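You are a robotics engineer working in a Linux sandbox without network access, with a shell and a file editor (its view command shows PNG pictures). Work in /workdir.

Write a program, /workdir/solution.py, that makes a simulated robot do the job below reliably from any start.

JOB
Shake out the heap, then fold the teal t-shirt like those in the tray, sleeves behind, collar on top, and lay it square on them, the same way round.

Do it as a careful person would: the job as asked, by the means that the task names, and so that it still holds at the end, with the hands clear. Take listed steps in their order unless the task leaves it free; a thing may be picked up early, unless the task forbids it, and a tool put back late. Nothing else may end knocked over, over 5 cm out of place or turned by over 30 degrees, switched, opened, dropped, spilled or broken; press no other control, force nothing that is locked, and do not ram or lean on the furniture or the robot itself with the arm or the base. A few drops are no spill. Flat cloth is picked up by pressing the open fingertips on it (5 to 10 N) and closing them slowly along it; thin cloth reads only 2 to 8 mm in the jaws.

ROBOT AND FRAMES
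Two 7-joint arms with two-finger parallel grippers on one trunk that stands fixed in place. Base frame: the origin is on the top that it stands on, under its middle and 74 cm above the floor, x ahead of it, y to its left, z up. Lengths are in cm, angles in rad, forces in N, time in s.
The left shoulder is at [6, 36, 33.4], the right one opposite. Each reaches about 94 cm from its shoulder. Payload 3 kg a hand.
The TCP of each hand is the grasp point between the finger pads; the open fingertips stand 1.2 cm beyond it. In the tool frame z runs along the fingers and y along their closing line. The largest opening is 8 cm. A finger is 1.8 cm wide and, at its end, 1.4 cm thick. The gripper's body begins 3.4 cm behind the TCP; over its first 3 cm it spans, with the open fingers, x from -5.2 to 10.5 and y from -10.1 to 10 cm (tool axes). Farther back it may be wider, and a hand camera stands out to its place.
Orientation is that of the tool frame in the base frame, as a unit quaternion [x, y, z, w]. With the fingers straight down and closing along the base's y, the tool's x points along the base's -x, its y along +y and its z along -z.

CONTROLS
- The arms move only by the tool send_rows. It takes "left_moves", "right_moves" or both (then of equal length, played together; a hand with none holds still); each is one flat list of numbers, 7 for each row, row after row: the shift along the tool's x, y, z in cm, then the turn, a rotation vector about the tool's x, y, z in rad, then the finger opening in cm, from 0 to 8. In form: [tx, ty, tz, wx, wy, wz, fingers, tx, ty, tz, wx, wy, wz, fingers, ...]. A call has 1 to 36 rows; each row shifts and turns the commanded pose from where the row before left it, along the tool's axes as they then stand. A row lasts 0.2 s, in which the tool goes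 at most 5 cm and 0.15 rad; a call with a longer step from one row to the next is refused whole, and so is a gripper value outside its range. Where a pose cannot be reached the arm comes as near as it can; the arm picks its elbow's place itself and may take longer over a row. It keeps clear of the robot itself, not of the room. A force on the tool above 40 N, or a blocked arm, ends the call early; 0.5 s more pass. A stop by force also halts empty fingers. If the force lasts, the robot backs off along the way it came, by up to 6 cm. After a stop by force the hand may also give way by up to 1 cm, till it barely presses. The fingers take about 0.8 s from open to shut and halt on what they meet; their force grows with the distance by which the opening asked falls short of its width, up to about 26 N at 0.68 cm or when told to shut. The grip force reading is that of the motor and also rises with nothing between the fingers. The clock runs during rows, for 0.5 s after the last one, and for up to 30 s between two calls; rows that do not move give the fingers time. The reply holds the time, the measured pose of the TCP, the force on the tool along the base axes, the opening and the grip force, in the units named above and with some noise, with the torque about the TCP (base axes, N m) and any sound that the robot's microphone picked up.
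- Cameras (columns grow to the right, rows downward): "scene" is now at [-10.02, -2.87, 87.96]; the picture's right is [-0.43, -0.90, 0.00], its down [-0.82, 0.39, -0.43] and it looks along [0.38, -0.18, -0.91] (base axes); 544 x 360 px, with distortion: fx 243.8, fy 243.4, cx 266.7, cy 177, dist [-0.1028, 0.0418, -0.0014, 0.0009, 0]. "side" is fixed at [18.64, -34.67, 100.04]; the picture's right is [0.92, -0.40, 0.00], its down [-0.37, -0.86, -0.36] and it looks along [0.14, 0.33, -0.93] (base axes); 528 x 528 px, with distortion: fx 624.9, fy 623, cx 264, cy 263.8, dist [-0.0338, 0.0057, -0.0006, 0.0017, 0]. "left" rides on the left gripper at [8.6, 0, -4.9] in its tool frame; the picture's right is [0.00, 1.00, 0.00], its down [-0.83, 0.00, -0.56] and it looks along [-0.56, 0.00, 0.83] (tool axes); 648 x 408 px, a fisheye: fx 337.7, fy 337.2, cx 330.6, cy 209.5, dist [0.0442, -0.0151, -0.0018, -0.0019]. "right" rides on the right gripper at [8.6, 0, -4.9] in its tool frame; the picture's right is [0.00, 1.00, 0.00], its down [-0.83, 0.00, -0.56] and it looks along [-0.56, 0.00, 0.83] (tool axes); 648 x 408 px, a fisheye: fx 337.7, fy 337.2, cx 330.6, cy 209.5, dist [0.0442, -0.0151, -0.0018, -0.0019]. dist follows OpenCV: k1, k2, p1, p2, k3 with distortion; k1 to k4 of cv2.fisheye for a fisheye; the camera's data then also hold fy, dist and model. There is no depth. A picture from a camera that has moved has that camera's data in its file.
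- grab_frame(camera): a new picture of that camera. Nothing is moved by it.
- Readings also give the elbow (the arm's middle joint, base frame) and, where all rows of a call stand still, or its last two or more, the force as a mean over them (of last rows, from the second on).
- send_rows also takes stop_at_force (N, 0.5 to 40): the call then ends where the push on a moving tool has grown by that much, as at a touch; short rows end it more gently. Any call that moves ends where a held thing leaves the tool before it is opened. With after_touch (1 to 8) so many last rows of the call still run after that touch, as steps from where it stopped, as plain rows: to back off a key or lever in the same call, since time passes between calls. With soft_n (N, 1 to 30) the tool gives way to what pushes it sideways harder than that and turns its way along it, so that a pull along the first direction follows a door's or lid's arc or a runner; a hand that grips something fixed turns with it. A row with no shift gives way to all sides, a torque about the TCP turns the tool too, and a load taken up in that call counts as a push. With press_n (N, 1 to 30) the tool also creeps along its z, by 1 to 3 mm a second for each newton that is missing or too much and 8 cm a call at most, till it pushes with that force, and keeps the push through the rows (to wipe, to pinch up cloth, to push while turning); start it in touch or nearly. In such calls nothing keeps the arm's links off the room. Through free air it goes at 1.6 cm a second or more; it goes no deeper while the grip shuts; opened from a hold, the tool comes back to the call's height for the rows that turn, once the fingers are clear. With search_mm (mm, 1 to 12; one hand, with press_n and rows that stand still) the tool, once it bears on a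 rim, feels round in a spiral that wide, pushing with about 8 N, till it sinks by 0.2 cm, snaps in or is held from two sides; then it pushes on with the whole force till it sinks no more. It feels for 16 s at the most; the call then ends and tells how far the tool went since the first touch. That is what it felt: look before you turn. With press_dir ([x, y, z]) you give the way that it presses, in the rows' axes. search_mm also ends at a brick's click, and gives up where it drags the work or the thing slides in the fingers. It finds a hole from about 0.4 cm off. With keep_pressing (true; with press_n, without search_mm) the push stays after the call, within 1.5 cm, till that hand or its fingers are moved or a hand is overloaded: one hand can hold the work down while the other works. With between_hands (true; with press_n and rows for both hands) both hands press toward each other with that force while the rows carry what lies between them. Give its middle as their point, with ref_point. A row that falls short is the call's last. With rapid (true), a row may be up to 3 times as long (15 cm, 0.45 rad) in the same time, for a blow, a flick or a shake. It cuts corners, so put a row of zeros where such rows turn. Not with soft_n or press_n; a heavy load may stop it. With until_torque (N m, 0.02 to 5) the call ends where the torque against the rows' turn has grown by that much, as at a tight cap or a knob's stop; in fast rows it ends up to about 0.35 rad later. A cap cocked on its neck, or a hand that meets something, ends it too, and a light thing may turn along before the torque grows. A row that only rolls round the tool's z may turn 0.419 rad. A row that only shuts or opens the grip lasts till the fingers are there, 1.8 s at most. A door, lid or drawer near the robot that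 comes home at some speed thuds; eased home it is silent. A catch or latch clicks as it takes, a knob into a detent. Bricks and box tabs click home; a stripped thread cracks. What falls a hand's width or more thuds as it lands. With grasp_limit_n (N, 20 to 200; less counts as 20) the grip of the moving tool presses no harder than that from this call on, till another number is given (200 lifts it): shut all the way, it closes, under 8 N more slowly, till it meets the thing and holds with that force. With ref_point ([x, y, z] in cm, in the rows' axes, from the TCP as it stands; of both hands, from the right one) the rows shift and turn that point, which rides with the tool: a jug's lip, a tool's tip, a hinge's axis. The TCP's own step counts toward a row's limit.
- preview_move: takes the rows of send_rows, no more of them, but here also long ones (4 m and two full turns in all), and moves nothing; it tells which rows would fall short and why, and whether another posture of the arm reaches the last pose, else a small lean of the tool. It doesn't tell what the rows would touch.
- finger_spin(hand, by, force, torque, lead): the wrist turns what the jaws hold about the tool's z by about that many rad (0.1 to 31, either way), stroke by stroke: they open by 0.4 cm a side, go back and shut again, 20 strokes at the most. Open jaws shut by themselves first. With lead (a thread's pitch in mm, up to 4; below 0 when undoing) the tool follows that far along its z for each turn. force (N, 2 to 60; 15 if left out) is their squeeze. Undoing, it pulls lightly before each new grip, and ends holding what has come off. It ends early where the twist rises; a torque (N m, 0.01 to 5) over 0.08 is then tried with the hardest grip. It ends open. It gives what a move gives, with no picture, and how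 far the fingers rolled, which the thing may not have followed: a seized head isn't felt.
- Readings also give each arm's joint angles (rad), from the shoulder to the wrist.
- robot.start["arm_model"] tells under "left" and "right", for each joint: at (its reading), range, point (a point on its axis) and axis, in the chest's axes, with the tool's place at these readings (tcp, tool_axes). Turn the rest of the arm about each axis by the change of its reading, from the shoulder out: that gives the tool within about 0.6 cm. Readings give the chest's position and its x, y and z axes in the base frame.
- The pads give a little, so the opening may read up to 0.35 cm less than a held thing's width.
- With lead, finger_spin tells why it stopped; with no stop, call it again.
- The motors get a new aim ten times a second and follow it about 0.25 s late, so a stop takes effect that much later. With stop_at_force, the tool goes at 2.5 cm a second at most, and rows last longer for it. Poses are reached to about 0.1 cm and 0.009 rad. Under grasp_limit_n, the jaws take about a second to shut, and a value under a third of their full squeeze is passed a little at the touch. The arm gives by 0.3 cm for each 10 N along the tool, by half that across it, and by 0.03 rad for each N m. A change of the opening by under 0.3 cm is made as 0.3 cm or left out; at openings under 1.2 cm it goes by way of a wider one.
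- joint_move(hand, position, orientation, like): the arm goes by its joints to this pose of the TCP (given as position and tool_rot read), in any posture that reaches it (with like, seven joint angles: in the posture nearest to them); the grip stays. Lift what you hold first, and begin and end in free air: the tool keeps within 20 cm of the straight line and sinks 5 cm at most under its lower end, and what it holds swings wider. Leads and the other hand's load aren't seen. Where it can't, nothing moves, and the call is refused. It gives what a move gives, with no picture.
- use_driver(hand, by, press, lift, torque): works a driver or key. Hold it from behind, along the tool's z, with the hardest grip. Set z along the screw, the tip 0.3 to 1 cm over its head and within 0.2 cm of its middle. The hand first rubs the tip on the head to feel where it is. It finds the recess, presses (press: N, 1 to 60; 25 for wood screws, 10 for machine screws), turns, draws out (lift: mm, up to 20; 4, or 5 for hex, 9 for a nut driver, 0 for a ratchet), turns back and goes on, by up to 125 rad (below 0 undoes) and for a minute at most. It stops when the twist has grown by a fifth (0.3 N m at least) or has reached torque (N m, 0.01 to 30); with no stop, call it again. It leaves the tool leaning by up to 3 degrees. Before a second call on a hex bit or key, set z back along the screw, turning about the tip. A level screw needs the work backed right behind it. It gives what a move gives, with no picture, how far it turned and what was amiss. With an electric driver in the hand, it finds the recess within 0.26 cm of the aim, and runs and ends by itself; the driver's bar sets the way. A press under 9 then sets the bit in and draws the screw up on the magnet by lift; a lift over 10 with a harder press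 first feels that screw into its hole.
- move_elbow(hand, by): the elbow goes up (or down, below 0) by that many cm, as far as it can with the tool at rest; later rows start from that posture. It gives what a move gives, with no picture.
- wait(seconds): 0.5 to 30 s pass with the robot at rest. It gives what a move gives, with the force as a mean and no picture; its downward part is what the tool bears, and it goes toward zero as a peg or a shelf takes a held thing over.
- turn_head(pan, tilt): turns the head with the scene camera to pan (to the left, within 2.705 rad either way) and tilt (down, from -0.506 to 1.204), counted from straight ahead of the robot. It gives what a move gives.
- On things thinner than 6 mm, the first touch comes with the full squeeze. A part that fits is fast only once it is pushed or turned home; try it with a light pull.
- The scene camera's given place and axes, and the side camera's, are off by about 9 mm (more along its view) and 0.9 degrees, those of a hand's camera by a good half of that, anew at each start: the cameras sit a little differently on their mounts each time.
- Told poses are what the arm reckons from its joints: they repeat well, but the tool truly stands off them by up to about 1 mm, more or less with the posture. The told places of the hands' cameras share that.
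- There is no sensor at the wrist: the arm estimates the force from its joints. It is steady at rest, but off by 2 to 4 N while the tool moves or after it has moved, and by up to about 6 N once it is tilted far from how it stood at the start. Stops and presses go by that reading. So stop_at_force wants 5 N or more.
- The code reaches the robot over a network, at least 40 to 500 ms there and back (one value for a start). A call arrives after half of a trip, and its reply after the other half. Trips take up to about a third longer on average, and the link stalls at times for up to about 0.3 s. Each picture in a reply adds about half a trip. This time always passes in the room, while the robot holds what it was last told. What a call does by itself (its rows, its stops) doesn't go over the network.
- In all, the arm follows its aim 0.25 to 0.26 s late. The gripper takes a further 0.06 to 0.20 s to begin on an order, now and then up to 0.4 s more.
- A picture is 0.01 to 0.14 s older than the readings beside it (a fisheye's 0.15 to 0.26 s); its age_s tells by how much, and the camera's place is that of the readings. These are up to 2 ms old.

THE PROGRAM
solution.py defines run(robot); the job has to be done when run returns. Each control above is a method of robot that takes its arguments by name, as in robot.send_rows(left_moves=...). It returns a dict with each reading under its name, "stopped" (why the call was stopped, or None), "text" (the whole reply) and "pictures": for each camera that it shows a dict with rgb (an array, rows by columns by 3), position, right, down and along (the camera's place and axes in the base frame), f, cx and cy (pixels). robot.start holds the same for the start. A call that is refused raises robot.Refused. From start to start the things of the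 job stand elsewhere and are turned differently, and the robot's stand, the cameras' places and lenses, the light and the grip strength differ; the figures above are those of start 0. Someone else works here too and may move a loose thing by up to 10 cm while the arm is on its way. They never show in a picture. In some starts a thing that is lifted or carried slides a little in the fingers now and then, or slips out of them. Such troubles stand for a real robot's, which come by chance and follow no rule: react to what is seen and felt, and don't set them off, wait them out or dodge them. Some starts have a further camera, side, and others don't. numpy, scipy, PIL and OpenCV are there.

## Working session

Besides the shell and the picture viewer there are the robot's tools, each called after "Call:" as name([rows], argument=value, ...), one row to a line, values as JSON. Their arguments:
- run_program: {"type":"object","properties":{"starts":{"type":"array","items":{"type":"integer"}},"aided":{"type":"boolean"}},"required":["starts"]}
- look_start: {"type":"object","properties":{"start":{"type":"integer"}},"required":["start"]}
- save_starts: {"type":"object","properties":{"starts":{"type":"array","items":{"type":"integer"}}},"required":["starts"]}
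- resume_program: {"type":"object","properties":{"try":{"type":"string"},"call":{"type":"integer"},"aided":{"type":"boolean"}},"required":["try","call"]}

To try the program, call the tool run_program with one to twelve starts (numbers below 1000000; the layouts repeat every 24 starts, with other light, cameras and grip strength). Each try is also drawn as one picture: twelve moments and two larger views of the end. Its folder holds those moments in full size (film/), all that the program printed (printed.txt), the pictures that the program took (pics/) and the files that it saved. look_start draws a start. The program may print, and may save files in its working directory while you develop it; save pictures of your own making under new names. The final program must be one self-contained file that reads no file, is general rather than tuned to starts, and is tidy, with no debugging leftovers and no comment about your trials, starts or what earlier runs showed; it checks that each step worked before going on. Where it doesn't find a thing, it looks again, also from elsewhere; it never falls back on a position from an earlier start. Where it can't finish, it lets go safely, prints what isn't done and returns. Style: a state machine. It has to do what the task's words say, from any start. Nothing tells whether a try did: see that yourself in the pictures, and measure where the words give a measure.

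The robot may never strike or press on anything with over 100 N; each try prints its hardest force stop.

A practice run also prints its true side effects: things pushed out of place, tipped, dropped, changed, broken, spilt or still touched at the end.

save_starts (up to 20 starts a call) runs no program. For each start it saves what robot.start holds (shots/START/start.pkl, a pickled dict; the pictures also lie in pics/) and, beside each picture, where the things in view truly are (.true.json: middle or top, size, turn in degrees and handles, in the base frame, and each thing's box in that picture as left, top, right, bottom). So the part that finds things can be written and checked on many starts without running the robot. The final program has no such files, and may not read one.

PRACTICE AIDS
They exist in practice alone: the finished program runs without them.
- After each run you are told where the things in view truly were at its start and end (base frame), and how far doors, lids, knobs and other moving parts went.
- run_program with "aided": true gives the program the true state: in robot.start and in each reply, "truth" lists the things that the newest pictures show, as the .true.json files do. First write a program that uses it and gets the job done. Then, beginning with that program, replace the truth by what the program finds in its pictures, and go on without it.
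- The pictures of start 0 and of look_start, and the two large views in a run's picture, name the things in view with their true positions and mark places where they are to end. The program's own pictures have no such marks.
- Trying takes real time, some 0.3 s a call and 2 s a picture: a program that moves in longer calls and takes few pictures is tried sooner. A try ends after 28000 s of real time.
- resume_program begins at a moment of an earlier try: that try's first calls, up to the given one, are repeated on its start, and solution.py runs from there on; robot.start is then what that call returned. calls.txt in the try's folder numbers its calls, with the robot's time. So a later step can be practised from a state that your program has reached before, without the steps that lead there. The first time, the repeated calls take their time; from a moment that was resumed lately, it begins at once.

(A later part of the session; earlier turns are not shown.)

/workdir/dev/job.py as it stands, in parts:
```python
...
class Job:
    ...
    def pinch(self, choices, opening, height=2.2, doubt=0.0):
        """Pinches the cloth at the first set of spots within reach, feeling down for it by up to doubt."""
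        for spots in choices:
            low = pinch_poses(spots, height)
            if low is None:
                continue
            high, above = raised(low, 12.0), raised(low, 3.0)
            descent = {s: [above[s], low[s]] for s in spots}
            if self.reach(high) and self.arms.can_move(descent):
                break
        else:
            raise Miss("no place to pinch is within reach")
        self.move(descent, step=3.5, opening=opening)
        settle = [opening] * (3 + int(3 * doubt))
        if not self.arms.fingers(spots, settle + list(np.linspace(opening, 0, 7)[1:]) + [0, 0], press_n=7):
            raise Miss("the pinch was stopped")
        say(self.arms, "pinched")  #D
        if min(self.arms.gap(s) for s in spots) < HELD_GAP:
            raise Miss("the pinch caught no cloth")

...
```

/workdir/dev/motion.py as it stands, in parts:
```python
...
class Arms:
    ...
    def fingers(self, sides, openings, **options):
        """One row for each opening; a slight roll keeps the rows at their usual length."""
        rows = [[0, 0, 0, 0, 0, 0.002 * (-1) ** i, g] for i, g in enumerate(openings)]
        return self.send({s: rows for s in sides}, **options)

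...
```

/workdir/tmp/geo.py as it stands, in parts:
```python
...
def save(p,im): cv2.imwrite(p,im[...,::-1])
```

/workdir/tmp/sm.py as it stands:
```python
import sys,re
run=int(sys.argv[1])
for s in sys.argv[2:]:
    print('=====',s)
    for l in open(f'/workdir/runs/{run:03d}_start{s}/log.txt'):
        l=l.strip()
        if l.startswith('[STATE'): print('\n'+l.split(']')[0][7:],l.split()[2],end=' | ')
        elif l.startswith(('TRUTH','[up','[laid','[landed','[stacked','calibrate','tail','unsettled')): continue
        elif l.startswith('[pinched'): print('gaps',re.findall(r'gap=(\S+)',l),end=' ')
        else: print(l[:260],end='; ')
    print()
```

```bash
cd /workdir && cat dev/vision.py; cat dev/dbg.py; cat build.sh; cat exp.py; cat ex/h1.py; cat ex/p1.py
```

```text
# ---------------------------------------------------------------- seeing

CAMERA_AT = np.array([8.6, 0.0, -4.9])
CLEAR_ROWS = 0.70            # share of a hand picture that lies above the fingers
CLEAR_MIDDLE = 0.435         # angle between the fingers and the middle of that share
MAP_LOW, MAP_HIGH, MAP_SCALE = np.array([4.0, -56.0]), np.array([78.0, 72.0]), 5.0


def project(picture, points, mount=np.zeros(6)):
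    """Pixels of base-frame points in a hand picture; mount is the camera's shift and turn on its bracket."""
    axes = np.array([picture["right"], picture["down"], picture["along"]])
    d = ((points - np.asarray(picture["position"])) @ axes.T - mount[:3]) @ Rotation.from_rotvec(mount[3:]).as_matrix()
    radius = np.maximum(np.hypot(d[..., 0], d[..., 1]), 1e-9)
    angle = np.arctan2(radius, d[..., 2])
    scale = angle * np.polyval([*picture["dist"][::-1], 1.0], np.minimum(angle, 1.3) ** 2) / radius
    return np.stack([picture["cx"] + picture["f"] * d[..., 0] * scale,
                     picture["cy"] + picture["fy"] * d[..., 1] * scale], -1)


def to_map(points):
    return (np.asarray(points) - MAP_LOW) * MAP_SCALE


def from_map(cells):
    return np.asarray(cells) / MAP_SCALE + MAP_LOW


def local_frame(origin, angle):
    """Functions between base points and (to the left, ahead) coordinates of a pose on the table."""
    axes = np.array([heading(angle + np.pi / 2), heading(angle)])
    return lambda uv: np.asarray(uv) @ axes + origin, lambda xy: (np.asarray(xy) - origin) @ axes.T


def dense(corners, spacing=0.5):
    """Evenly spaced points along a chain of corners."""
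    corners = np.asarray(corners, float)
    run = np.concatenate([[0], np.cumsum(np.linalg.norm(np.diff(corners, axis=0), axis=1))])
    at = np.arange(0, run[-1], spacing)
    return np.column_stack([np.interp(at, run, c) for c in corners.T])


class Patch:
    """One teal region of a top view."""

    def __init__(self, teal, white, unseen):
        self.mask = ndimage.binary_fill_holes(teal)
        self.points = from_map(np.argwhere(self.mask))
        self.area = len(self.points) / MAP_SCALE ** 2
        self.middle = self.points.mean(0)
        self.cut = bool((ndimage.binary_dilation(self.mask, iterations=2) & unseen).any())
        self.motif = from_map(np.argwhere(self.mask & ~teal & white))
        self.motif_area = len(self.motif) / MAP_SCALE ** 2
        cells = self.mask.astype(np.uint8)
        self.depths = (cv2.distanceTransform(cells, cv2.DIST_L2, 5)
                       - cv2.distanceTransform(1 - cells, cv2.DIST_L2, 5)) / MAP_SCALE
        ring = max(cv2.findContours(cells, cv2.RETR_EXTERNAL, cv2.CHAIN_APPROX_NONE)[0], key=len)[:, 0, ::-1]
        ring = ndimage.gaussian_filter1d(from_map(ring), 1.2, axis=0, mode="wrap")
        self.outline = dense(np.vstack([ring, ring[:1]]), 0.25)

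    def depth(self, points):
        """How far inside the outline the points lie; below zero outside."""
        return ndimage.map_coordinates(self.depths, to_map(np.atleast_2d(points)).T, order=1, mode="nearest")

    def corners(self):
        """Corners that stick out, as (point, direction inward, sharpness in rad), the sharpest first."""
        ring = self.outline
        sharp = np.zeros(len(ring))
        for n in (6, 14):
            back, ahead = unit(np.roll(ring, n, 0) - ring), unit(np.roll(ring, -n, 0) - ring)
            bulges = self.depth((np.roll(ring, n, 0) + np.roll(ring, -n, 0)) / 2) > 0
            sharp += np.where(bulges, np.pi - np.arccos(np.clip(np.sum(back * ahead, 1), -1, 1)), 0) / 2
        peaks = np.flatnonzero((sharp == ndimage.maximum_filter1d(sharp, 21, mode="wrap")) & (sharp >= min(0.6, sharp.max())))
        return [(ring[i], unit(back[i] + ahead[i]), sharp[i]) for i in peaks[np.argsort(-sharp[peaks])]]

    def fit(self, shape, origin, angle):
        """Lays a chain of points on the outline, from a first guess: origin, angle and the mean misfit."""
        def misfit(p):
            return self.depth(local_frame(p[:2], p[2])[0](shape))
        p = least_squares(misfit, [*origin, angle], loss="soft_l1", f_scale=0.5, x_scale=[1, 1, 0.05], max_nfev=15).x
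        return p[:2], p[2], float(np.abs(misfit(p)).mean())


class TopView:
    """A hand picture redrawn as seen from straight above a level plane."""

    def __init__(self, picture, height, mount):
        self.picture, self.height, self.mount = picture, height, mount
        size = ((MAP_HIGH - MAP_LOW) * MAP_SCALE).astype(int)
        ground = from_map(np.moveaxis(np.indices(size), 0, -1))
        pixels = project(picture, np.dstack([ground, np.full(size, height)]), mount).astype(np.float32)
        rows, columns = picture["rgb"].shape[:2]
        unseen = (pixels < 1).any(-1) | (pixels[..., 0] > columns - 2) | (pixels[..., 1] > CLEAR_ROWS * rows)
        rgb = cv2.remap(picture["rgb"], pixels[..., 0], pixels[..., 1], cv2.INTER_LINEAR).astype(np.float32)
        rgb = cv2.GaussianBlur(rgb, (0, 0), 0.9) + 1.0
        seen = rgb[~unseen][::7]
        spread = np.ptp(seen, axis=1) / seen.mean(1)
        grey = np.median(seen[spread <= max(0.25, np.quantile(spread, 0.2))], axis=0)
        self.rgb = rgb = rgb / grey
        tint = ((rgb[..., 1] + rgb[..., 2]) / 2 - rgb[..., 0]) / rgb.sum(-1)
        teal = ndimage.binary_opening((tint > 0.075) & (rgb[..., 1] > 1.15 * rgb[..., 0]) & ~unseen, iterations=2)
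        white = rgb[..., 0] > 1.5 * np.median(rgb[teal, 0]) if teal.any() else teal
        self.brown = ndimage.binary_opening((tint < -0.05) & ~unseen, iterations=1)
        self.unseen = unseen
        labels, count = ndimage.label(teal)
        areas = ndimage.sum_labels(teal, labels, np.arange(1, count + 1)) / MAP_SCALE ** 2
        self.patches = [Patch(labels == i + 1, white, unseen) for i in np.argsort(-areas)[:4] if areas[i] > 40]

    def table_end(self, lane):
        """How far ahead the table reaches along this line, as far as the view shows."""
        row, first = to_map([45.0, lane - 20]).astype(int)
        beyond = (self.brown | self.unseen)[row:, first:first + int(40 * MAP_SCALE)].mean(1) > 0.3
        return 45.0 + np.argmax(np.append(beyond, True)) / MAP_SCALE


def viewing_pose(side, target, height, yaw=0.0, slant=0.0, other=None):
    """A pose whose camera, at this height, has the target in the middle, seen at this slant or as near it as is easy."""
    poses = []
    for angle in slant + np.arange(0, 0.7, 0.04):
        pose = np.array([0, 0, 0, yaw, *(heading(yaw) * (angle - CLEAR_MIDDLE))])
        camera = [*(np.asarray(target[:2]) - heading(yaw) * height * np.tan(min(angle, 1.0))), height]
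        pose[:3] = camera - tool_matrix(pose) @ CAMERA_AT
        poses.append(pose)
    return min(poses, key=lambda p: round(pose_strain(side, p, other), 1))


# ---------------------------------------------------------------- the shirt's shape

# Half the outline of the flat shirt: to the side of its middle line, and up from the hem.
HEM_CORNER, ARMPIT, CUFF_LOW, CUFF_HIGH = (15.5, 0.0), (15.6, 25.3), (19.5, 25.0), (23.8, 33.5)
SHOULDER_END, NECK_PEAK, NECK_DIP = (13.0, 39.5), (5.1, 43.0), (0.0, 40.8)


def both_sides(half):
    points = dense(half, 1.0)
    return np.vstack([points, points * [-1, 1]])


HEM_SHAPE = both_sides([(0.5, 0), HEM_CORNER, (HEM_CORNER[0], 18.0)])
NECK_SHAPE = both_sides([(11.0, 40.4), NECK_PEAK, (3.0, 41.3), NECK_DIP])
RIGHT_HEM_SHAPE = HEM_SHAPE[HEM_SHAPE[:, 0] < 3]
HALF_FOLDED_SHAPE = np.vstack([RIGHT_HEM_SHAPE, NECK_SHAPE[NECK_SHAPE[:, 0] < 6]])


def find_hem(patch):
    """The best place for the hem and the sides above it: the hem's middle, the way to the collar, the misfit."""
    guesses = []
    for angle in np.arange(0, 2 * np.pi, 0.1):
        to_base, to_local = local_frame(patch.middle, angle)
        u, v = to_local(patch.outline).T
        band = u[(v >= min(v.min() + 4, v.max())) & (v < v.min() + 16)]
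        origin = to_base([(band.min() + band.max()) / 2, v.min() + 0.5])
        guesses.append((np.abs(patch.depth(local_frame(origin, angle)[0](HEM_SHAPE))).mean(), angle, origin))
    guesses.sort(key=lambda g: g[0])
    return min((patch.fit(HEM_SHAPE, origin, angle) for _, angle, origin in guesses[:4]), key=lambda f: f[2])

_T0 = time.time()
def log(*a):
    with open("log.txt", "a") as f:
        print(*[np.round(x, 2).tolist() if isinstance(x, np.ndarray) else (round(float(x), 2) if isinstance(x, (float, np.floating)) else x) for x in a], file=f)
def say(g, tag):
    r = g.read
    log(f"[{tag}] t={r['clock']} real={time.time()-_T0:.0f}", *[f"{s[0].upper()} {np.round(g.pose(s),2).tolist()} gap={r[s+'_finger_gap']} F={r[s+'_contact_force']}" for s in SIDES])
def truth(r, tag=""):
    for t in r.get("truth") or []:
        if t["name"] == "teal t-shirt":
            log("  TRUTH", tag, {k: t[k] for k in ("centre", "top_z", "own_corners", "neck", "lies_open") if k in t})
def snap(g, cam, tag=""):
    truth(g.robot.grab_frame(camera=cam), tag)
#!/bin/bash
cd /workdir
if [ "$1" = final ]; then cat dev/motion.py dev/vision.py dev/job.py | grep -v '#D$' > solution.py
else cat dev/motion.py dev/vision.py dev/job.py dev/dbg.py > solution.py; fi
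python3 -m py_compile solution.py && wc -l solution.py
"""exp.py RUN START file : builds solution.py with the survey's results of that try and the experiment's run()."""
import sys,re,json
run,start,f=int(sys.argv[1]),sys.argv[2],sys.argv[3]
L=open(f'runs/{run:03d}_start{start}/log.txt').read().split('\n')
def arrs(l): return [json.loads(x) for x in re.findall(r'\[[^\]]*\]',l)]
c=arrs([l for l in L if l.startswith('calibrate')][0]); p=[l for l in L if l.startswith('pile')][-1]
lane=float([l for l in L if l.startswith('lane')][0].split()[1]); edge=float([l for l in L if l.startswith('inspect')][0].split()[-1])
ang=float(p.split(']')[1].split()[0])
src=''.join(open(f'dev/{n}.py').read() for n in('motion','vision','job','dbg'))
src+=f'''
def restored(robot):
    if 'left_position' not in robot.start: robot.start = robot.wait(seconds=0.5)
    job = Job(robot)
    job.mount = np.array({c[0]} + [a / 57.3 for a in {c[1]}]); job.pile_top = {c[2][2]}
    job.pile_middle = np.array({arrs(p)[0]}); job.pile_angle = np.radians({ang}); job.pile_size = {arrs(p)[1]}
    job.lane, job.edge = {lane}, {edge}
    job.pile_print = job.pile_middle + {arrs(p)[2]}
    if 'left_position' not in robot.start: robot.start = robot.wait(seconds=0.5)
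    job.arms.opening = {{s: 0.0 if g < 1 else g for s, g in job.arms.opening.items()}}
    return job
'''+open(f).read()
open('solution.py','w').write(src)
def run(robot):
    job = restored(robot); A = job.arms
    job.inspect()
    job.misses = 2
    job.pinch([facing(job.hem_corner(1), job.hem_corner(-1))], 4.2)
    x, y, _, angle, half, _ = job.bar(); lane = job.lane
    def go(track, rest=1, step=4.6, tag=True):
        job.carry([(x, lane, z, 0, half, 0) for x, z in track], step, rest=rest)
        if tag: snap(A, "left", str(track[-1]))
    n = job.near
    go([(x + 5, 14), (x + 12, 30), (n + 36, 48)])
    job.shake(SIDES)
    go([(n + 46, 47)], 3)
    go([(n + 42, 40), (n + 11, 11), (n + 4.5, 3), (n + 2.5, 2.8)], step=4.0)
    job.release(SIDES, 3.5)
    log("next", job.inspect().__name__)
def run(robot):
    job = restored(robot); A = job.arms
    spots = facing(np.array([38.2, 10.97]), np.array([36.71, -15.65]))
    low = pinch_poses(spots, 2.2)
    job.travel(raised(low, 12.0))
    job.move({s: [raised(low, 3.0)[s], low[s]] for s in SIDES}, step=3.5, opening=4.2)
    for ops in ([4.2] * 3, [3.5, 2.8], [2.1, 1.4], [0.7, 0, 0, 0]):
        A.fingers(SIDES, ops, press_n=7); say(A, str(ops)); snap(A, "right"); robot.grab_frame(camera="left")
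```

```bash
cd /workdir && cat runs/038_start5/log.txt | cut -c1-260; cat runs/038_start5/calls.txt | tail -22; grep -h "pinched" runs/035_start{5,13,21}/log.txt | cut -c1-230
```

```text
[[4.2, 4.2, 4.2]] t=142.5 real=12 L [38.23, 10.99, 1.74, -1.63, 0.01, 0.0] gap=4.21 F=[1.1, -0.3, 1.0] R [36.72, -15.72, 1.84, 1.52, -0.0, -0.0] gap=4.21 F=[0.6, 0.5, 1.3]
  TRUTH  {'centre': [53.7, -2.9, 0.6], 'top_z': 2.7, 'own_corners': [[34.4, -18.1, 0.3], [36.1, 13.2, 0.1], [57.8, 20.1, 0.9], [58.1, -27.6, 1.3]], 'neck': [65.1, -2.9, -2.8], 'lies_open': 0.69}
[[3.5, 2.8]] t=145.3 real=23 L [38.23, 11.01, 1.53, -1.63, 0.01, -0.0] gap=2.85 F=[1.6, -1.0, 3.8] R [36.74, -15.71, 1.62, 1.52, -0.0, -0.0] gap=2.85 F=[0.2, 0.2, 2.1]
  TRUTH  {'centre': [53.6, -2.9, 0.6], 'top_z': 2.7, 'own_corners': [[34.7, -18.3, 0.4], [36.5, 13.2, 0.1], [57.8, 20.1, 0.9], [58.1, -27.6, 1.3]], 'neck': [65.1, -2.9, -2.8], 'lies_open': 0.69}
[[2.1, 1.4]] t=148.3 real=35 L [38.19, 10.92, 1.52, -1.63, 0.01, 0.0] gap=1.44 F=[1.8, 0.5, 4.3] R [36.76, -15.76, 1.53, 1.51, 0.0, 0.0] gap=1.29 F=[0.3, 0.4, 3.8]
  TRUTH  {'centre': [53.2, -2.8, 0.6], 'top_z': 2.6, 'own_corners': [[35.4, -18.2, 0.7], [36.7, 12.7, 0.1], [57.8, 20.3, 1.0], [58.0, -27.5, 1.2]], 'neck': [65.0, -2.9, -2.5], 'lies_open': 0.68}
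[[0.7, 0, 0, 0]] t=151.0 real=48 L [38.29, 10.89, 1.52, -1.63, 0.01, 0.01] gap=0.39 F=[1.5, -0.5, 6.2] R [36.8, -15.71, 1.51, 1.51, 0.0, 0.0] gap=0.35 F=[-0.1, 0.3, 8.3]
  TRUTH  {'centre': [53.1, -2.8, 0.6], 'top_z': 2.6, 'own_corners': [[36.2, -18.2, 0.5], [36.8, 12.7, 0.1], [57.8, 20.2, 1.0], [58.0, -27.5, 1.2]], 'neck': [65.0, -2.9, -2.4], 'lies_open': 0.67}
57 119.1 s send_rows
58 123.0 s send_rows
59 124.6 s send_rows
60 126.0 s send_rows
61 128.1 s joint_move
62 131.9 s joint_move
63 133.3 s wait
64 136.9 s joint_move
65 139.4 s joint_move
66 141.1 s send_rows
67 142.5 s send_rows
68 142.9 s grab_frame
69 143.4 s grab_frame
70 145.3 s send_rows
71 145.7 s grab_frame
72 146.2 s grab_frame
73 148.3 s send_rows
74 148.7 s grab_frame
75 149.2 s grab_frame
76 151.0 s send_rows
77 151.3 s grab_frame
78 151.8 s grab_frame
[pinched] t=49.6 real=90 L [23.89, -16.11, 1.47, -1.71, -0.0, -0.01] gap=0.59 F=[-0.8, 1.1, 7.7] R [43.98, -48.01, 27.97, 0.6, -0.0, 0.0] gap=8.0 F=[-0.1, 0.1, 0.6]
[pinched] t=72.8 real=306 L [44.05, 16.04, 10.07, -1.57, 0.0, 0.0] gap=0.35 F=[1.5, -0.4, -0.5] R [36.94, -26.57, 1.52, 1.41, -0.0, -0.0] gap=0.31 F=[0.4, 1.9, 8.6]
[pinched] t=108.2 real=455 L [27.45, 21.28, 1.53, -0.85, -0.1, 0.11] gap=0.35 F=[1.0, -1.0, 5.3] R [58.47, -13.27, 1.49, 2.29, 0.0, -0.0] gap=0.31 F=[-0.9, 0.0, 7.2]
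[pinched] t=145.3 real=637 L [37.53, 11.75, 1.54, -1.63, 0.0, 0.0] gap=0.35 F=[1.5, 1.1, 7.6] R [35.94, -16.25, 1.5, 1.51, 0.01, 0.01] gap=0.35 F=[-0.3, 1.8, 6.8]
[pinched] t=174.9 real=724 L [51.49, 19.9, 1.61, -0.01, 0.01, -0.01] gap=0.31 F=[3.0, -1.1, 6.4] R [23.5, 11.91, 1.48, -0.01, 0.01, -0.0] gap=0.35 F=[0.7, -1.4, 7.0]
[pinched] t=201.1 real=803 L [21.61, -16.69, 1.5, -0.04, 0.0, 0.0] gap=0.2 F=[1.3, -0.2, 7.3] R [51.04, -25.75, 1.57, -0.04, 0.0, 0.0] gap=0.27 F=[-0.6, 0.6, 5.5]
[pinched] t=228.6 real=893 L [22.48, 4.27, 1.71, -1.6, 0.0, -0.0] gap=0.35 F=[-1.2, 0.4, 7.5] R [22.08, -9.91, 1.77, 1.54, -0.0, 0.0] gap=0.51 F=[0.3, 0.4, 6.0]
[pinched] t=261.9 real=1048 L [43.83, 3.48, 2.37, -1.6, 0.0, -0.01] gap=0.78 F=[1.3, -0.6, 5.7] R [43.42, -11.14, 2.12, 1.55, 0.0, 0.0] gap=0.86 F=[0.6, 1.9, 6.4]
[pinched] t=45.6 real=83 L [23.85, -13.78, 1.41, -1.28, -0.0, -0.0] gap=0.39 F=[1.0, 0.6, 7.9] R [43.97, -47.99, 28.02, 0.6, 0.0, 0.0] gap=7.99 F=[-0.2, 0.1, 0.8]
[pinched] t=67.6 real=364 L [44.21, 15.83, 9.92, -1.57, 0.0, -0.0] gap=0.38 F=[-0.8, 1.2, 0.6] R [38.18, -25.76, 1.46, 1.42, -0.0, 0.0] gap=0.38 F=[-1.7, 1.2, 5.2]
[pinched] t=100.2 real=496 L [27.72, 21.26, 1.54, -0.86, -0.1, 0.11] gap=0.42 F=[0.2, 1.4, 1.7] R [57.96, -13.61, 1.51, 2.27, 0.0, 0.0] gap=0.34 F=[-0.3, 0.6, 3.8]
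[pinched] t=134.0 real=666 L [37.61, 12.5, 1.48, -1.65, 0.01, 0.0] gap=0.46 F=[0.6, 1.0, 5.2] R [35.44, -16.01, 1.55, 1.5, 0.0, 0.0] gap=0.43 F=[-1.2, 0.3, 6.1]
[pinched] t=161.5 real=747 L [52.46, 21.3, 1.45, 0.01, 0.01, -0.01] gap=0.24 F=[1.3, -0.3, 8.7] R [22.87, 12.19, 1.51, 0.01, 0.01, -0.0] gap=0.27 F=[0.2, -1.1, 6.4]
[pinched] t=189.2 real=831 L [23.29, -17.26, 1.45, -0.01, 0.01, 0.0] gap=0.62 F=[-0.3, 1.3, 7.3] R [53.3, -25.12, 1.49, -0.01, 0.01, 0.01] gap=0.25 F=[-0.6, 2.3, 6.0]
[pinched] t=214.9 real=914 L [22.38, 4.62, 1.62, -1.55, 0.0, -0.0] gap=0.57 F=[-0.6, 1.4, 6.5] R [22.95, -11.36, 1.74, 1.6, -0.0, 0.01] gap=0.78 F=[0.4, 0.9, 6.9]
[pinched] t=245.5 real=1055 L [43.8, 6.39, 2.19, -1.56, 0.01, -0.0] gap=0.85 F=[2.7, 1.9, 6.3] R [43.95, -10.57, 2.28, 1.59, 0.0, 0.01] gap=0.78 F=[-0.5, 2.7, 7.9]
[pinched] t=50.5 real=89 L [15.46, -8.94, 1.42, -1.57, 0.01, -0.0] gap=0.62 F=[-0.8, 0.0, 7.1] R [44.01, -48.0, 27.97, 0.6, 0.0, 0.0] gap=8.0 F=[2.4, 0.3, -0.2]
[pinched] t=93.1 real=426 L [43.92, 15.92, 9.97, -1.57, -0.0, 0.0] gap=0.62 F=[0.0, -0.5, 0.1] R [39.28, -25.55, 1.58, 1.46, 0.01, 0.0] gap=0.72 F=[-0.6, -1.2, 5.7]
[pinched] t=130.5 real=603 L [27.17, 20.11, 1.37, -0.97, -0.09, 0.12] gap=0.35 F=[1.6, 0.3, 7.0] R [53.26, -17.94, 1.45, 2.17, 0.01, -0.01] gap=0.34 F=[0.3, 0.0, 7.4]
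[pinched] t=168.2 real=743 L [37.52, 12.06, 1.5, -1.66, 0.01, -0.0] gap=0.21 F=[-0.6, 0.5, 6.2] R [34.9, -16.04, 1.42, 1.47, 0.01, -0.0] gap=0.27 F=[0.5, -1.9, 13.2]
[pinched] t=198.8 real=827 L [51.55, 20.9, 1.48, 0.03, 0.01, -0.01] gap=0.52 F=[-0.9, -0.5, 6.4] R [23.42, 11.45, 1.56, 0.03, 0.0, 0.0] gap=0.33 F=[0.1, -0.6, 5.8]
[pinched] t=225.7 real=909 L [23.13, -16.65, 1.57, -0.0, -0.0, 0.0] gap=0.66 F=[1.4, 0.8, 7.8] R [52.54, -24.68, 1.54, 0.0, 0.0, 0.01] gap=0.36 F=[0.7, 0.2, 7.3]
[pinched] t=253.9 real=1013 L [22.77, 4.17, 1.78, -1.55, 0.0, -0.0] gap=0.81 F=[1.0, 0.3, 6.5] R [23.11, -10.1, 1.84, 1.59, 0.0, -0.0] gap=0.64 F=[-0.6, 0.8, 4.4]
[pinched] t=287.6 real=1182 L [44.41, 5.01, 1.99, -1.56, 0.0, -0.0] gap=0.83 F=[-0.8, -0.7, 7.4] R [44.58, -9.52, 2.08, 1.59, 0.01, 0.0] gap=0.74 F=[1.2, -1.3, 9.3]
```

```bash
cd /workdir && cp dev/job.py old/job_v5.py && python3 - <<'E'
s=open('dev/job.py').read()
s=s.replace("""        settle = [opening] * (3 + int(3 * doubt))
        if not self.arms.fingers(spots, settle + list(np.linspace(opening, 0, 7)[1:]) + [0, 0], press_n=7):""","""        settle = [opening] * (9 + int(3 * doubt))
        if not self.arms.fingers(spots, settle + list(np.linspace(opening, 0, 10)[1:]) + [0, 0], press_n=7):""")
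open('dev/job.py','w').write(s)
E
python3 exp.py 35 5 ex/h1.py
```

```text
(no output)
```

Call:
resume_program(try="035_start5", call=63, aided=true)

```text
start 5: the program ran to its end; ended at 175 s after 20 calls; force stops 0; side effects: none; picture: runs/039_start5/film.png
truly, at the start (base frame, cm): teal t-shirt middle [27.4, -26.2, 3.2], its own corners (two of the hem, then the upper outer ends) [[35.3, -26.9, 0.1], [28.0, -26.6, 0.1], [23.9, -15.7, 0.1], [31.7, -34.6, 0.1]], the middle of its top edge [19.4, -22.7, 0.5], 20% lying open
truly, at the end (base frame, cm): teal t-shirt middle [42.4, -1.9, 0.6], its own corners (two of the hem, then the upper outer ends) [[21.9, -18.0, 0.2], [21.9, 13.2, 0.1], [49.8, 16.0, 0.1], [48.2, -19.6, 0.1]], the middle of its top edge [62.2, -1.8, 0.2], 91% lying open
```

View /workdir/runs/039_start5/film.png

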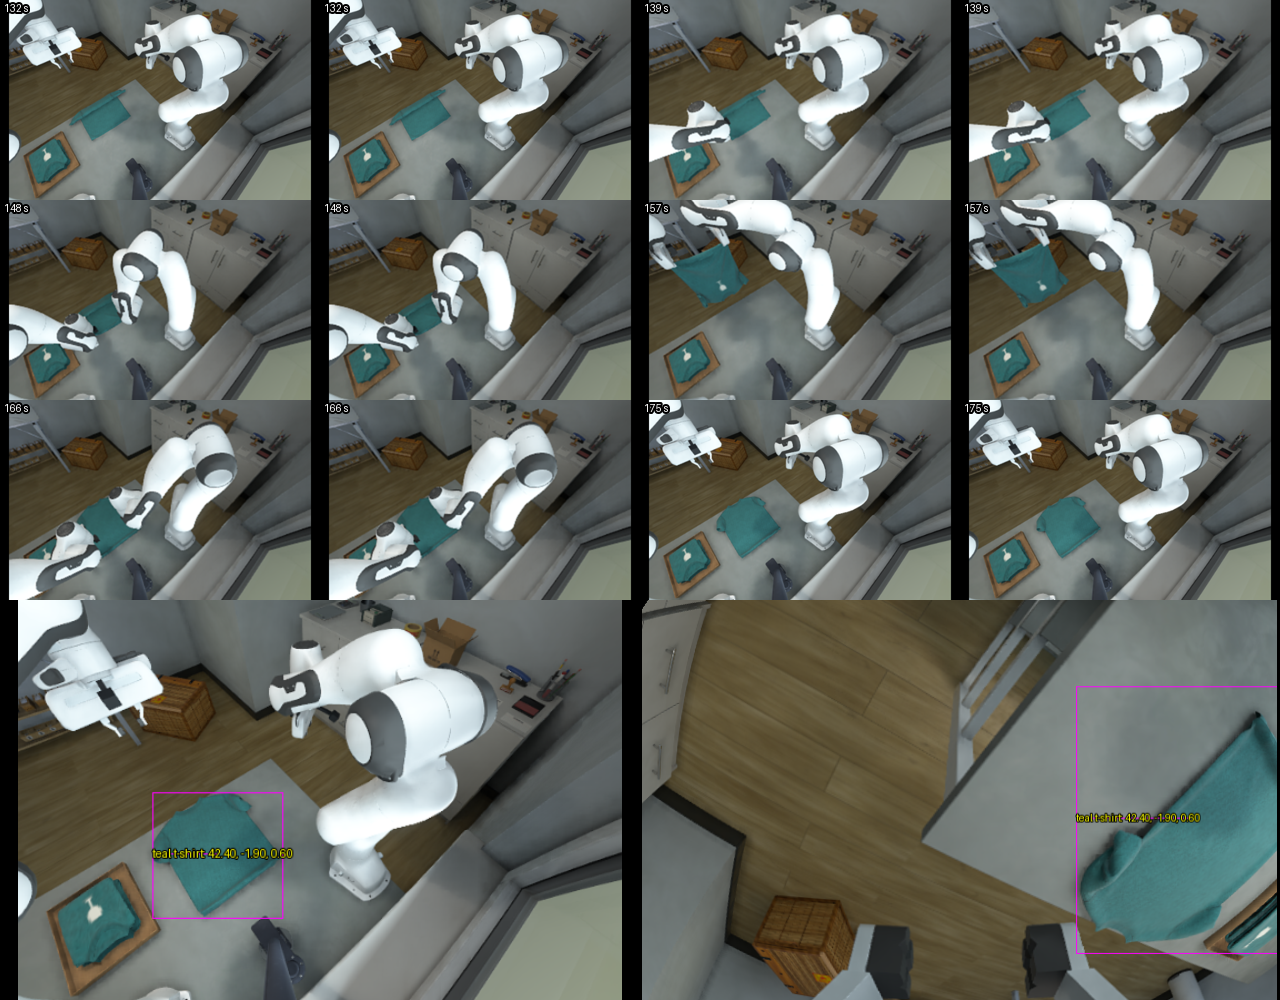

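```bash
cd /workdir && cat runs/039_start5/log.txt | cut -c1-300; ls runs/039_start5/pics runs/039_start5/film
```

```text
  TRUTH  {'centre': [53.7, -2.9, 0.6], 'top_z': 2.7, 'own_corners': [[34.4, -18.1, 0.6], [36.1, 13.2, 0.2], [57.8, 20.1, 0.9], [58.1, -27.6, 1.3]], 'neck': [65.1, -2.9, -2.8], 'lies_open': 0.69}
inspect area 994.6 cut False hem [34.83, -2.12] -3.17 0.37 motif 0.0 edge 63.6
tips [[24.91, 21.16], [24.79, 24.3]]
[pinched] t=148.3 real=26 L [38.21, 10.99, 1.5, -1.64, 0.01, 0.0] gap=0.35 F=[-0.1, -1.2, 7.4] R [36.65, -15.82, 1.5, 1.51, 0.0, -0.0] gap=0.43 F=[0.4, 1.2, 6.5]
  TRUTH (np.float64(57.0), 48) {'centre': [57.3, -1.5, 27.0], 'top_z': 48.3, 'own_corners': [[56.9, -17.5, 46.3], [56.5, 13.3, 46.1], [52.8, 14.4, 14.6], [54.6, -15.6, 13.5]], 'neck': [58.0, -1.2, 7.7], 'lies_open': 0.13}
  TRUTH (np.float64(67.0), 47) {'centre': [66.4, -1.4, 26.2], 'top_z': 47.6, 'own_corners': [[66.7, -17.5, 45.6], [66.4, 13.2, 45.3], [63.9, 17.7, 13.9], [63.4, -18.3, 12.8]], 'neck': [66.4, -1.2, 6.9], 'lies_open': 0.14}
  TRUTH (np.float64(23.5), 2.8) {'centre': [42.4, -1.9, 0.6], 'top_z': 3.8, 'own_corners': [[23.2, -17.9, 1.7], [23.1, 13.2, 1.1], [49.8, 16.0, 0.1], [48.2, -19.6, 0.1]], 'neck': [62.2, -1.8, 0.2], 'lies_open': 0.88}
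  TRUTH  {'centre': [42.4, -1.9, 0.6], 'top_z': 3.8, 'own_corners': [[21.9, -18.0, 0.2], [21.9, 13.2, 0.1], [49.8, 16.0, 0.1], [48.2, -19.6, 0.1]], 'neck': [62.2, -1.8, 0.2], 'lies_open': 0.91}
inspect area 1359.68 cut False hem [21.12, -2.01] 0.17 0.44 motif 0.0 edge 62.8
tips [[18.57, 34.3], [17.97, 32.74]]
next take_sleeves
runs/039_start5/film:
00_132s.png
01_132s.png
02_139s.png
03_139s.png
04_148s.png
05_148s.png
06_157s.png
07_157s.png
08_166s.png
09_166s.png
10_175s.png
11_175s.png

runs/039_start5/pics:
087_left.json
087_left.png
096_left.json
096_left.png
100_left.json
100_left.png
102_left.json
102_left.png
109_left.json
109_left.png
```

```bash
cd /workdir && python3 -c "
from PIL import Image
ims=[Image.open(f'runs/039_start5/pics/{n}_left.png') for n in ('087','096','100','109')]
W=Image.new('RGB',(1296,816))
for i,m in enumerate(ims): W.paste(m,((i%2)*648,(i//2)*408))
W.save('tmp/o.png')"; cat tmp/insp.py
```

```text
import sys,re
from stage import *
# insp.py RUN starts... : top views taken from high up, one row per start
run=int(sys.argv[1]); starts=[a for a in sys.argv[2:] if '=' not in a]; opt=dict(a.split('=') for a in sys.argv[2:] if '=' in a)
n=int(opt.get('n',6)); res=float(opt.get('res',4.0)); skip=int(opt.get('skip',0))
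rows=[]
for s in starts:
    ims=[]
    for f in pics(run,s,'left'):
        c=load(f)
        if c['position'][2]>58.5 and c['position'][1]<10 and int(f.split('/')[-1][:3])>38:
            ims.append(tile(f,f"{s}:{f.split('/')[-1][:3]}",res,(12,70,-36,30)))
    ims=ims[skip:skip+n]
    while len(ims)<n: ims.append(np.zeros((int(58*res),int(66*res),3),np.uint8))
    rows+=ims
sheet(rows,int(opt.get('c',n)))
```

View /workdir/tmp/o.png

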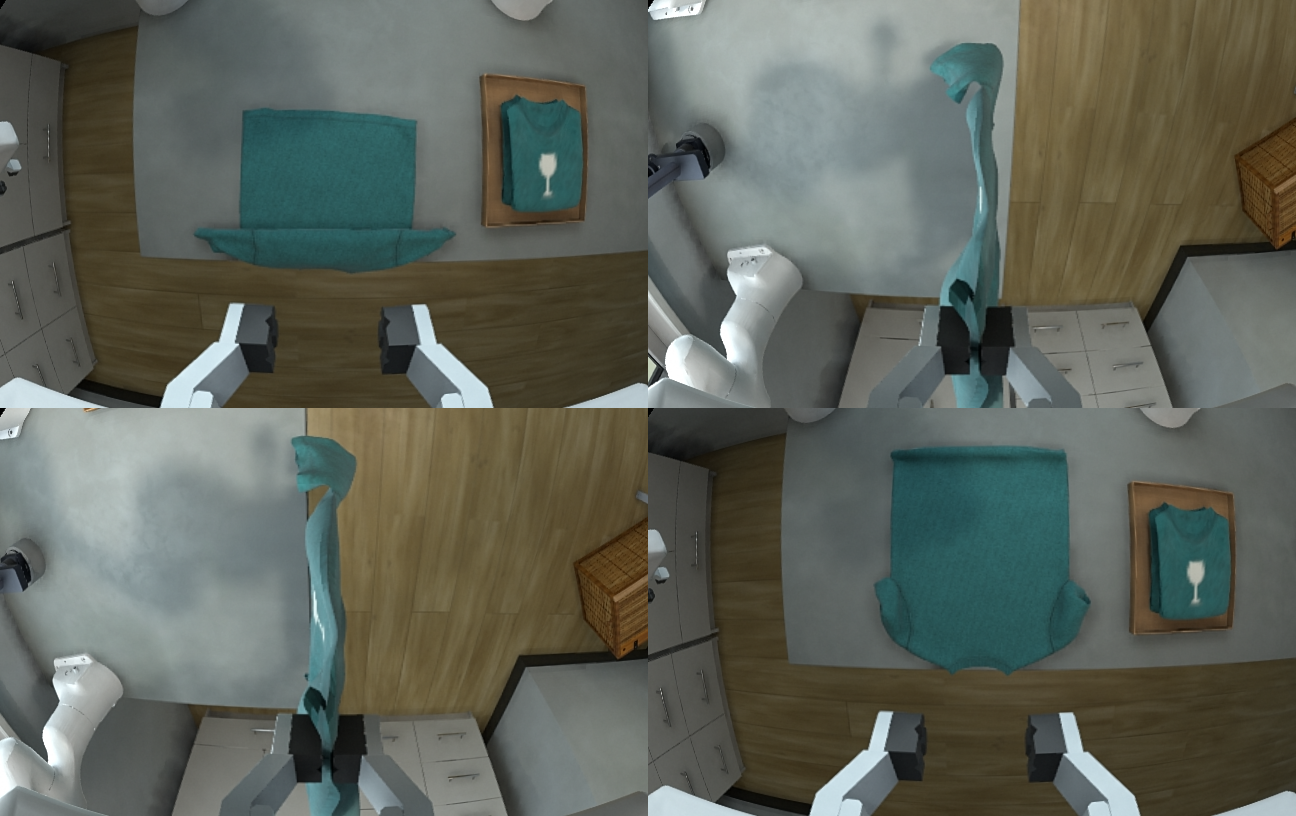

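```bash
cd /workdir/tmp && python3 insp.py 35 12 15 19 7 n=5 c=5 res=4; cd ..; python3 tmp/sm.py 35 12 15 19 7 | cut -c1-200 | head -120
```

```text
===== 12

survey t=0.0 | pile [47.81, 41.45] 12.4 [17.38, 21.44] 359.88 [2.82, 0.58]; pile [48.03, 41.59] 11.92 [17.53, 21.62] 366.56 [2.85, 0.54]; lane -2.0; 
shake_out t=46.3 | gaps ['0.38', '8.0'] 
hang t=55.4 | 
take_end t=67.1 | gaps ['0.38', '0.35'] 
open_out t=78.2 | 
inspect t=92.6 | inspect area 1013.8 cut False hem [42.79, -18.75] 102.71 1.05 motif 0.0 edge 67.6; 
take_corners t=99.9 | gaps ['0.42', '0.35'] 
lay_out t=111.7 | 
inspect t=127.9 | inspect area 1023.64 cut False hem [37.22, -2.23] -1.87 0.37 motif 0.0 edge 67.8; tips [[24.77, 21.05], [25.03, 22.33]]; 
draw_flat t=135.2 | gaps ['0.38', '0.22'] 
inspect t=155.0 | inspect area 1217.36 cut False hem [22.68, -2.86] 0.9 0.46 motif 0.0 edge 67.6; tips [[23.61, 31.58], [24.7, 22.69]]; 
take_sleeves t=163.1 | gaps ['0.42', '0.38'] 
lay_out t=175.2 | 
inspect t=190.8 | inspect area 1019.16 cut False hem [37.39, -1.75] -2.6 0.38 motif 0.0 edge 67.8; tips [[24.98, 20.3], [25.14, 22.51]]; 
draw_flat t=197.8 | gaps ['0.35', '0.51'] 
inspect t=217.8 | inspect area 1239.44 cut False hem [22.77, -2.28] -2.38 0.42 motif 0.0 edge 67.6; tips [[24.64, 29.27], [24.16, 25.63]]; 
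take_sleeves t=226.0 | gaps ['0.42', '0.38'] 
lay_out t=237.2 | 
inspect t=252.5 | inspect area 1008.48 cut False hem [37.38, -1.99] -1.48 0.39 motif 0.0 edge 67.6; tips [[25.09, 20.54], [25.13, 21.9]]; 
draw_flat t=259.6 | gaps ['0.38', '0.22'] 
inspect t=279.2 | inspect area 1367.6 cut False hem [22.45, -1.8] -2.75 0.45 motif 0.0 edge 67.6; tips [[25.19, 30.14], [24.11, 30.54]]; neck 0.57 39.47 0.51; 
take_sleeves t=287.1 | gaps ['0.61', '0.58'] 
lay_out t=298.3 | 
inspect t=313.7 | inspect area 954.4 cut False hem [37.72, -3.17] -0.02 0.43 motif 0.0 edge 67.6; tips [[25.46, 20.82], [24.38, 20.68]]; 
draw_flat t=320.8 | gaps ['0.48', '0.35'] 
inspect t=340.6 | inspect area 1397.96 cut False hem [22.41, -2.98] 0.4 0.42 motif 0.0 edge 67.6; tips [[24.43, 31.67], [25.03, 30.99]]; neck -0.45 40.05 0.55; 
fold_left t=348.5 | side 1 [23.29, 30.39]; gaps ['0.16', '0.35'] 
fold_right t=368.3 | half [-1.01, 0.61] -0.07 0.37 10.37; side -1 [23.07, 30.72]; gaps ['0.26', '0.26'] 
fold_hem t=394.1 | measure [20.99, -3.81] 0.04 width 18.15 length 43.77 out 0.6; gaps ['0.38', '0.86'] 
stack t=423.5 | pile [48.01, 41.58] 11.94 [17.52, 21.61] 365.76 [2.9, 0.46]; measure [42.66, -3.08] 0.01 width 19.19 length 22.41 out 0.55; gaps ['0.74', '0.7'] SHORT stopped in row 17 (left hand): th
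withdraw t=456.7 | 
===== 15

survey t=0.0 | pile [50.19, 35.64] 9.23 [17.66, 21.67] 370.04 [2.76, 0.37]; pile [50.67, 36.33] 9.29 [17.62, 21.69] 369.24 [2.78, 0.36]; lane -5.91; 
shake_out t=43.9 | refused left [23.67, -24.44, 14.2, -1.37, 0.0, -0.0] it found no way there; nothing moved; gaps ['0.32', '8.0'] 
hang t=52.2 | SHORT None ['left hand out of reach, approached as far as the arm can: row 3 (row 3: the arm would meet the other arm; short by 4.5 cm and 0.07 rad)']; SETBACK a pose was out of reach; 
recover t=55.0 | SHORT None ['left hand out of reach, approached as far as the arm can: row 1 (row 1: the arm would meet the other arm; short by 4.1 cm and 0.0 rad)']; SHORT None ['left hand out of re
recover t=58.6 | 
inspect t=58.6 | inspect area 374.68 cut False hem [37.62, -27.2] -128.75 2.42 motif 0.04 edge 68.0; 
shake_out t=62.6 | gaps ['0.81', '8.0'] 
hang t=72.0 | 
take_end t=83.5 | 
shake_out t=92.7 | gaps ['0.32', '8.0'] 
hang t=101.0 | 
take_end t=112.8 | gaps ['0.32', '0.32'] 
open_out t=123.9 | 
inspect t=137.9 | inspect area 979.72 cut False hem [45.66, -19.75] 102.6 1.07 motif 0.0 edge 68.0; 
take_corners t=145.4 | gaps ['0.35', '0.32'] 
lay_out t=157.2 | 
inspect t=173.2 | inspect area 911.36 cut False hem [40.24, 0.62] -9.36 0.59 motif 0.0 edge 68.0; tips [[23.22, 16.73], [25.8, 21.91]]; 
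draw_flat t=180.5 | gaps ['0.43', '0.23'] 
inspect t=200.2 | inspect area 1298.08 cut False hem [23.45, -1.85] 1.83 0.34 motif 0.0 edge 68.0; tips [[24.17, 32.27], [24.87, 24.81]]; 
take_sleeves t=208.9 | gaps ['0.29', '0.38'] 
lay_out t=220.2 | 
inspect t=235.5 | inspect area 992.84 cut False hem [37.24, -8.3] 1.19 0.4 motif 0.0 edge 68.0; tips [[25.89, 23.14], [24.88, 21.07]]; 
draw_flat t=242.7 | gaps ['0.0', '0.23'] SETBACK the pinch caught no cloth; 
recover t=253.7 | 
inspect t=259.6 | inspect area 999.4 cut False hem [36.62, -8.24] 0.79 0.37 motif 0.0 edge 68.0; tips [[25.57, 23.58], [24.83, 20.61]]; 
draw_flat t=266.6 | gaps ['0.0', '0.55'] SETBACK the pinch caught no cloth; 
recover t=277.6 | 
inspect t=283.7 | inspect area 995.32 cut False hem [36.41, -8.26] 0.69 0.39 motif 0.0 edge 68.0; tips [[25.44, 23.73], [24.8, 20.22]]; 
draw_flat t=290.7 | gaps ['0.0', '0.23'] SETBACK the pinch caught no cloth; 
recover t=301.6 | 
inspect t=307.7 | inspect area 1000.2 cut False hem [35.84, -8.43] 0.96 0.39 motif 0.0 edge 68.0; tips [[25.23, 24.32], [24.97, 19.98]]; 
shake_out t=314.5 | gaps ['0.0', '4.03'] SETBACK the pinch caught no cloth; 
recover t=323.3 | 
inspect t=326.9 | inspect area 1000.76 cut False hem [35.51, -8.31] -0.03 0.29 motif 0.0 edge 68.0; tips [[25.56, 23.74], [24.66, 20.63]]; 
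shake_out t=331.7 | gaps ['0.35', '4.03'] 
hang t=339.6 | 
take_end t=351.7 | 
shake_out t=360.9 | gaps ['0.29', '4.03'] 
hang t=367.9 | 
take_end t=379.2 | gaps ['0.29', '0.35'] 
open_out t=390.1 | 
inspect t=404.3 | inspect area 580.4 cut False hem [45.04, -10.01] -164.45 1.37 motif 0.0 edge 68.0; 
take_corners t=411.5 | gaps ['0.81', '0.32'] 
lay_out t=423.0 | 
inspect t=438.9 | inspect area 684.08 cut False hem [63.67, -6.53] -177.92 0.9 motif 0.0 edge 68.0; 
take_corners t=446.1 | gaps ['0.29', '0.35'] 
withdraw t=457.1 | 
===== 19

survey t=0.0 | pile [50.28, 33.8] 4.26 [18.16, 22.23] 388.96 [2.91, 0.12]; pile [50.28, 33.93] 4.3 [18.0, 22.09] 382.96 [2.91, 0.1]; lane -7.41; 
shake_out t=40.1 | gaps ['0.68', '8.0'] 
hang t=48.1 | 
take_end t=59.3 | gaps ['0.43', '0.78'] 
open_out t=69.6 | 
inspect t=84.0 | inspect area 967.32 cut False hem [52.54, -13.36] 170.65 0.54 motif 0.0 edge 68.4; 
take_sleeves t=91.6 | gaps ['0.5', '0.74'] 
lay_out t=102.4 | 
inspect t=118.6 | inspect area 914.84 cut False hem [42.34, -11.89] 6.34 0.61 motif 0.0 edge 68.2; tips [[26.51, 19.91], [21.55, 16.4]]; 
draw_flat t=126.1 | gaps ['0.19', '0.4'] 
inspect t=145.4 | inspect area 1416.08 cut False hem [23.48, -10.26] -1.26 0.35 motif 0.0 edge 68.2; tips [[25.59, 30.0], [23.01, 31.12]]; neck 1.39 40.53 0.48; 
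fold_left t=152.0 | side 1 [23.04, 29.86]; gaps ['0.4', '0.34'] 
fold_right t=170.4 | half [-0.59, 0.32] -0.86 0.47 10.18; side -1 [21.95, 30.11]; refused left [24.85, -24.34, 14.2, -0.0, 0.0, -0.0] it found no way there; nothing moved; gaps ['0.43', '0.28'] 
fold_hem t=195.3 | measure [22.21, -10.46] 0.0 width 19.02 length 43.85 out 0.44; strained right [24.44, -17.96, 2.6, 1.58, 0.0, -0.05] 2.24; SETBACK no place to pinch is within reach; 
recover t=202.0 | 
fold_hem t=202.0 | measure [22.2, -10.45] 0.0 width 19.02 length 43.79 out 0.45; strained right [24.84, -17.95, 2.6, 1.58, 0.0, -0.05] 1.98; SETBACK no place to pinch is within reach; 
recover t=204.3 | 
fold_hem t=204.3 | measure [22.21, -10.44] 0.0 width 19.0 length 43.79 out 0.48; strained right [25.24, -17.93, 2.6, 1.57, 0.0, -0.05] 1.72; SETBACK no place to pinch is within reach; 
recover t=205.8 | 
fold_hem t=205.8 | measure [22.2, -10.44] 0.0 width 19.0 length 43.79 out 0.48; strained right [25.63, -17.92, 2.6, 1.57, 0.0, -0.05] 1.47; SETBACK no place to pinch is within reach; 
recover t=207.2 | 
inspect t=207.2 | inspect area 814.92 cut False hem [49.45, -19.95] 90.7 1.6 motif 0.0 edge 68.2; 
shake_out t=209.7 | gaps ['0.68', '2.98'] 
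hang t=217.4 | 
take_end t=228.7 | gaps ['0.62', '0.5'] 
open_out t=240.1 | 
inspect t=253.3 | inspect area 746.64 cut False hem [28.48, -5.14] -3.61 1.67 motif 0.0 edge 68.2; 
take_corners t=260.4 | gaps ['0.22', '0.28'] 
lay_out t=271.2 | 
inspect t=286.5 | inspect area 560.48 cut False hem [66.91, -1.14] -165.89 1.05 motif 0.0 edge 68.0; 
take_corners t=293.1 | gaps ['0.43', '0.5'] 
lay_out t=303.1 | 
inspect t=317.9 | inspect area 596.28 cut False hem [66.48, -5.09] -177.04 1.32 motif 6.08 edge 68.0; 
take_corners t=324.7 | gaps ['0.53', '0.56'] 
lay_out t=334.2 | 
inspect t=348.6 | inspect area 834.6 cut False hem [65.9, -2.76] 178.89 1.52 motif 0.0 edge 68.0; 
```

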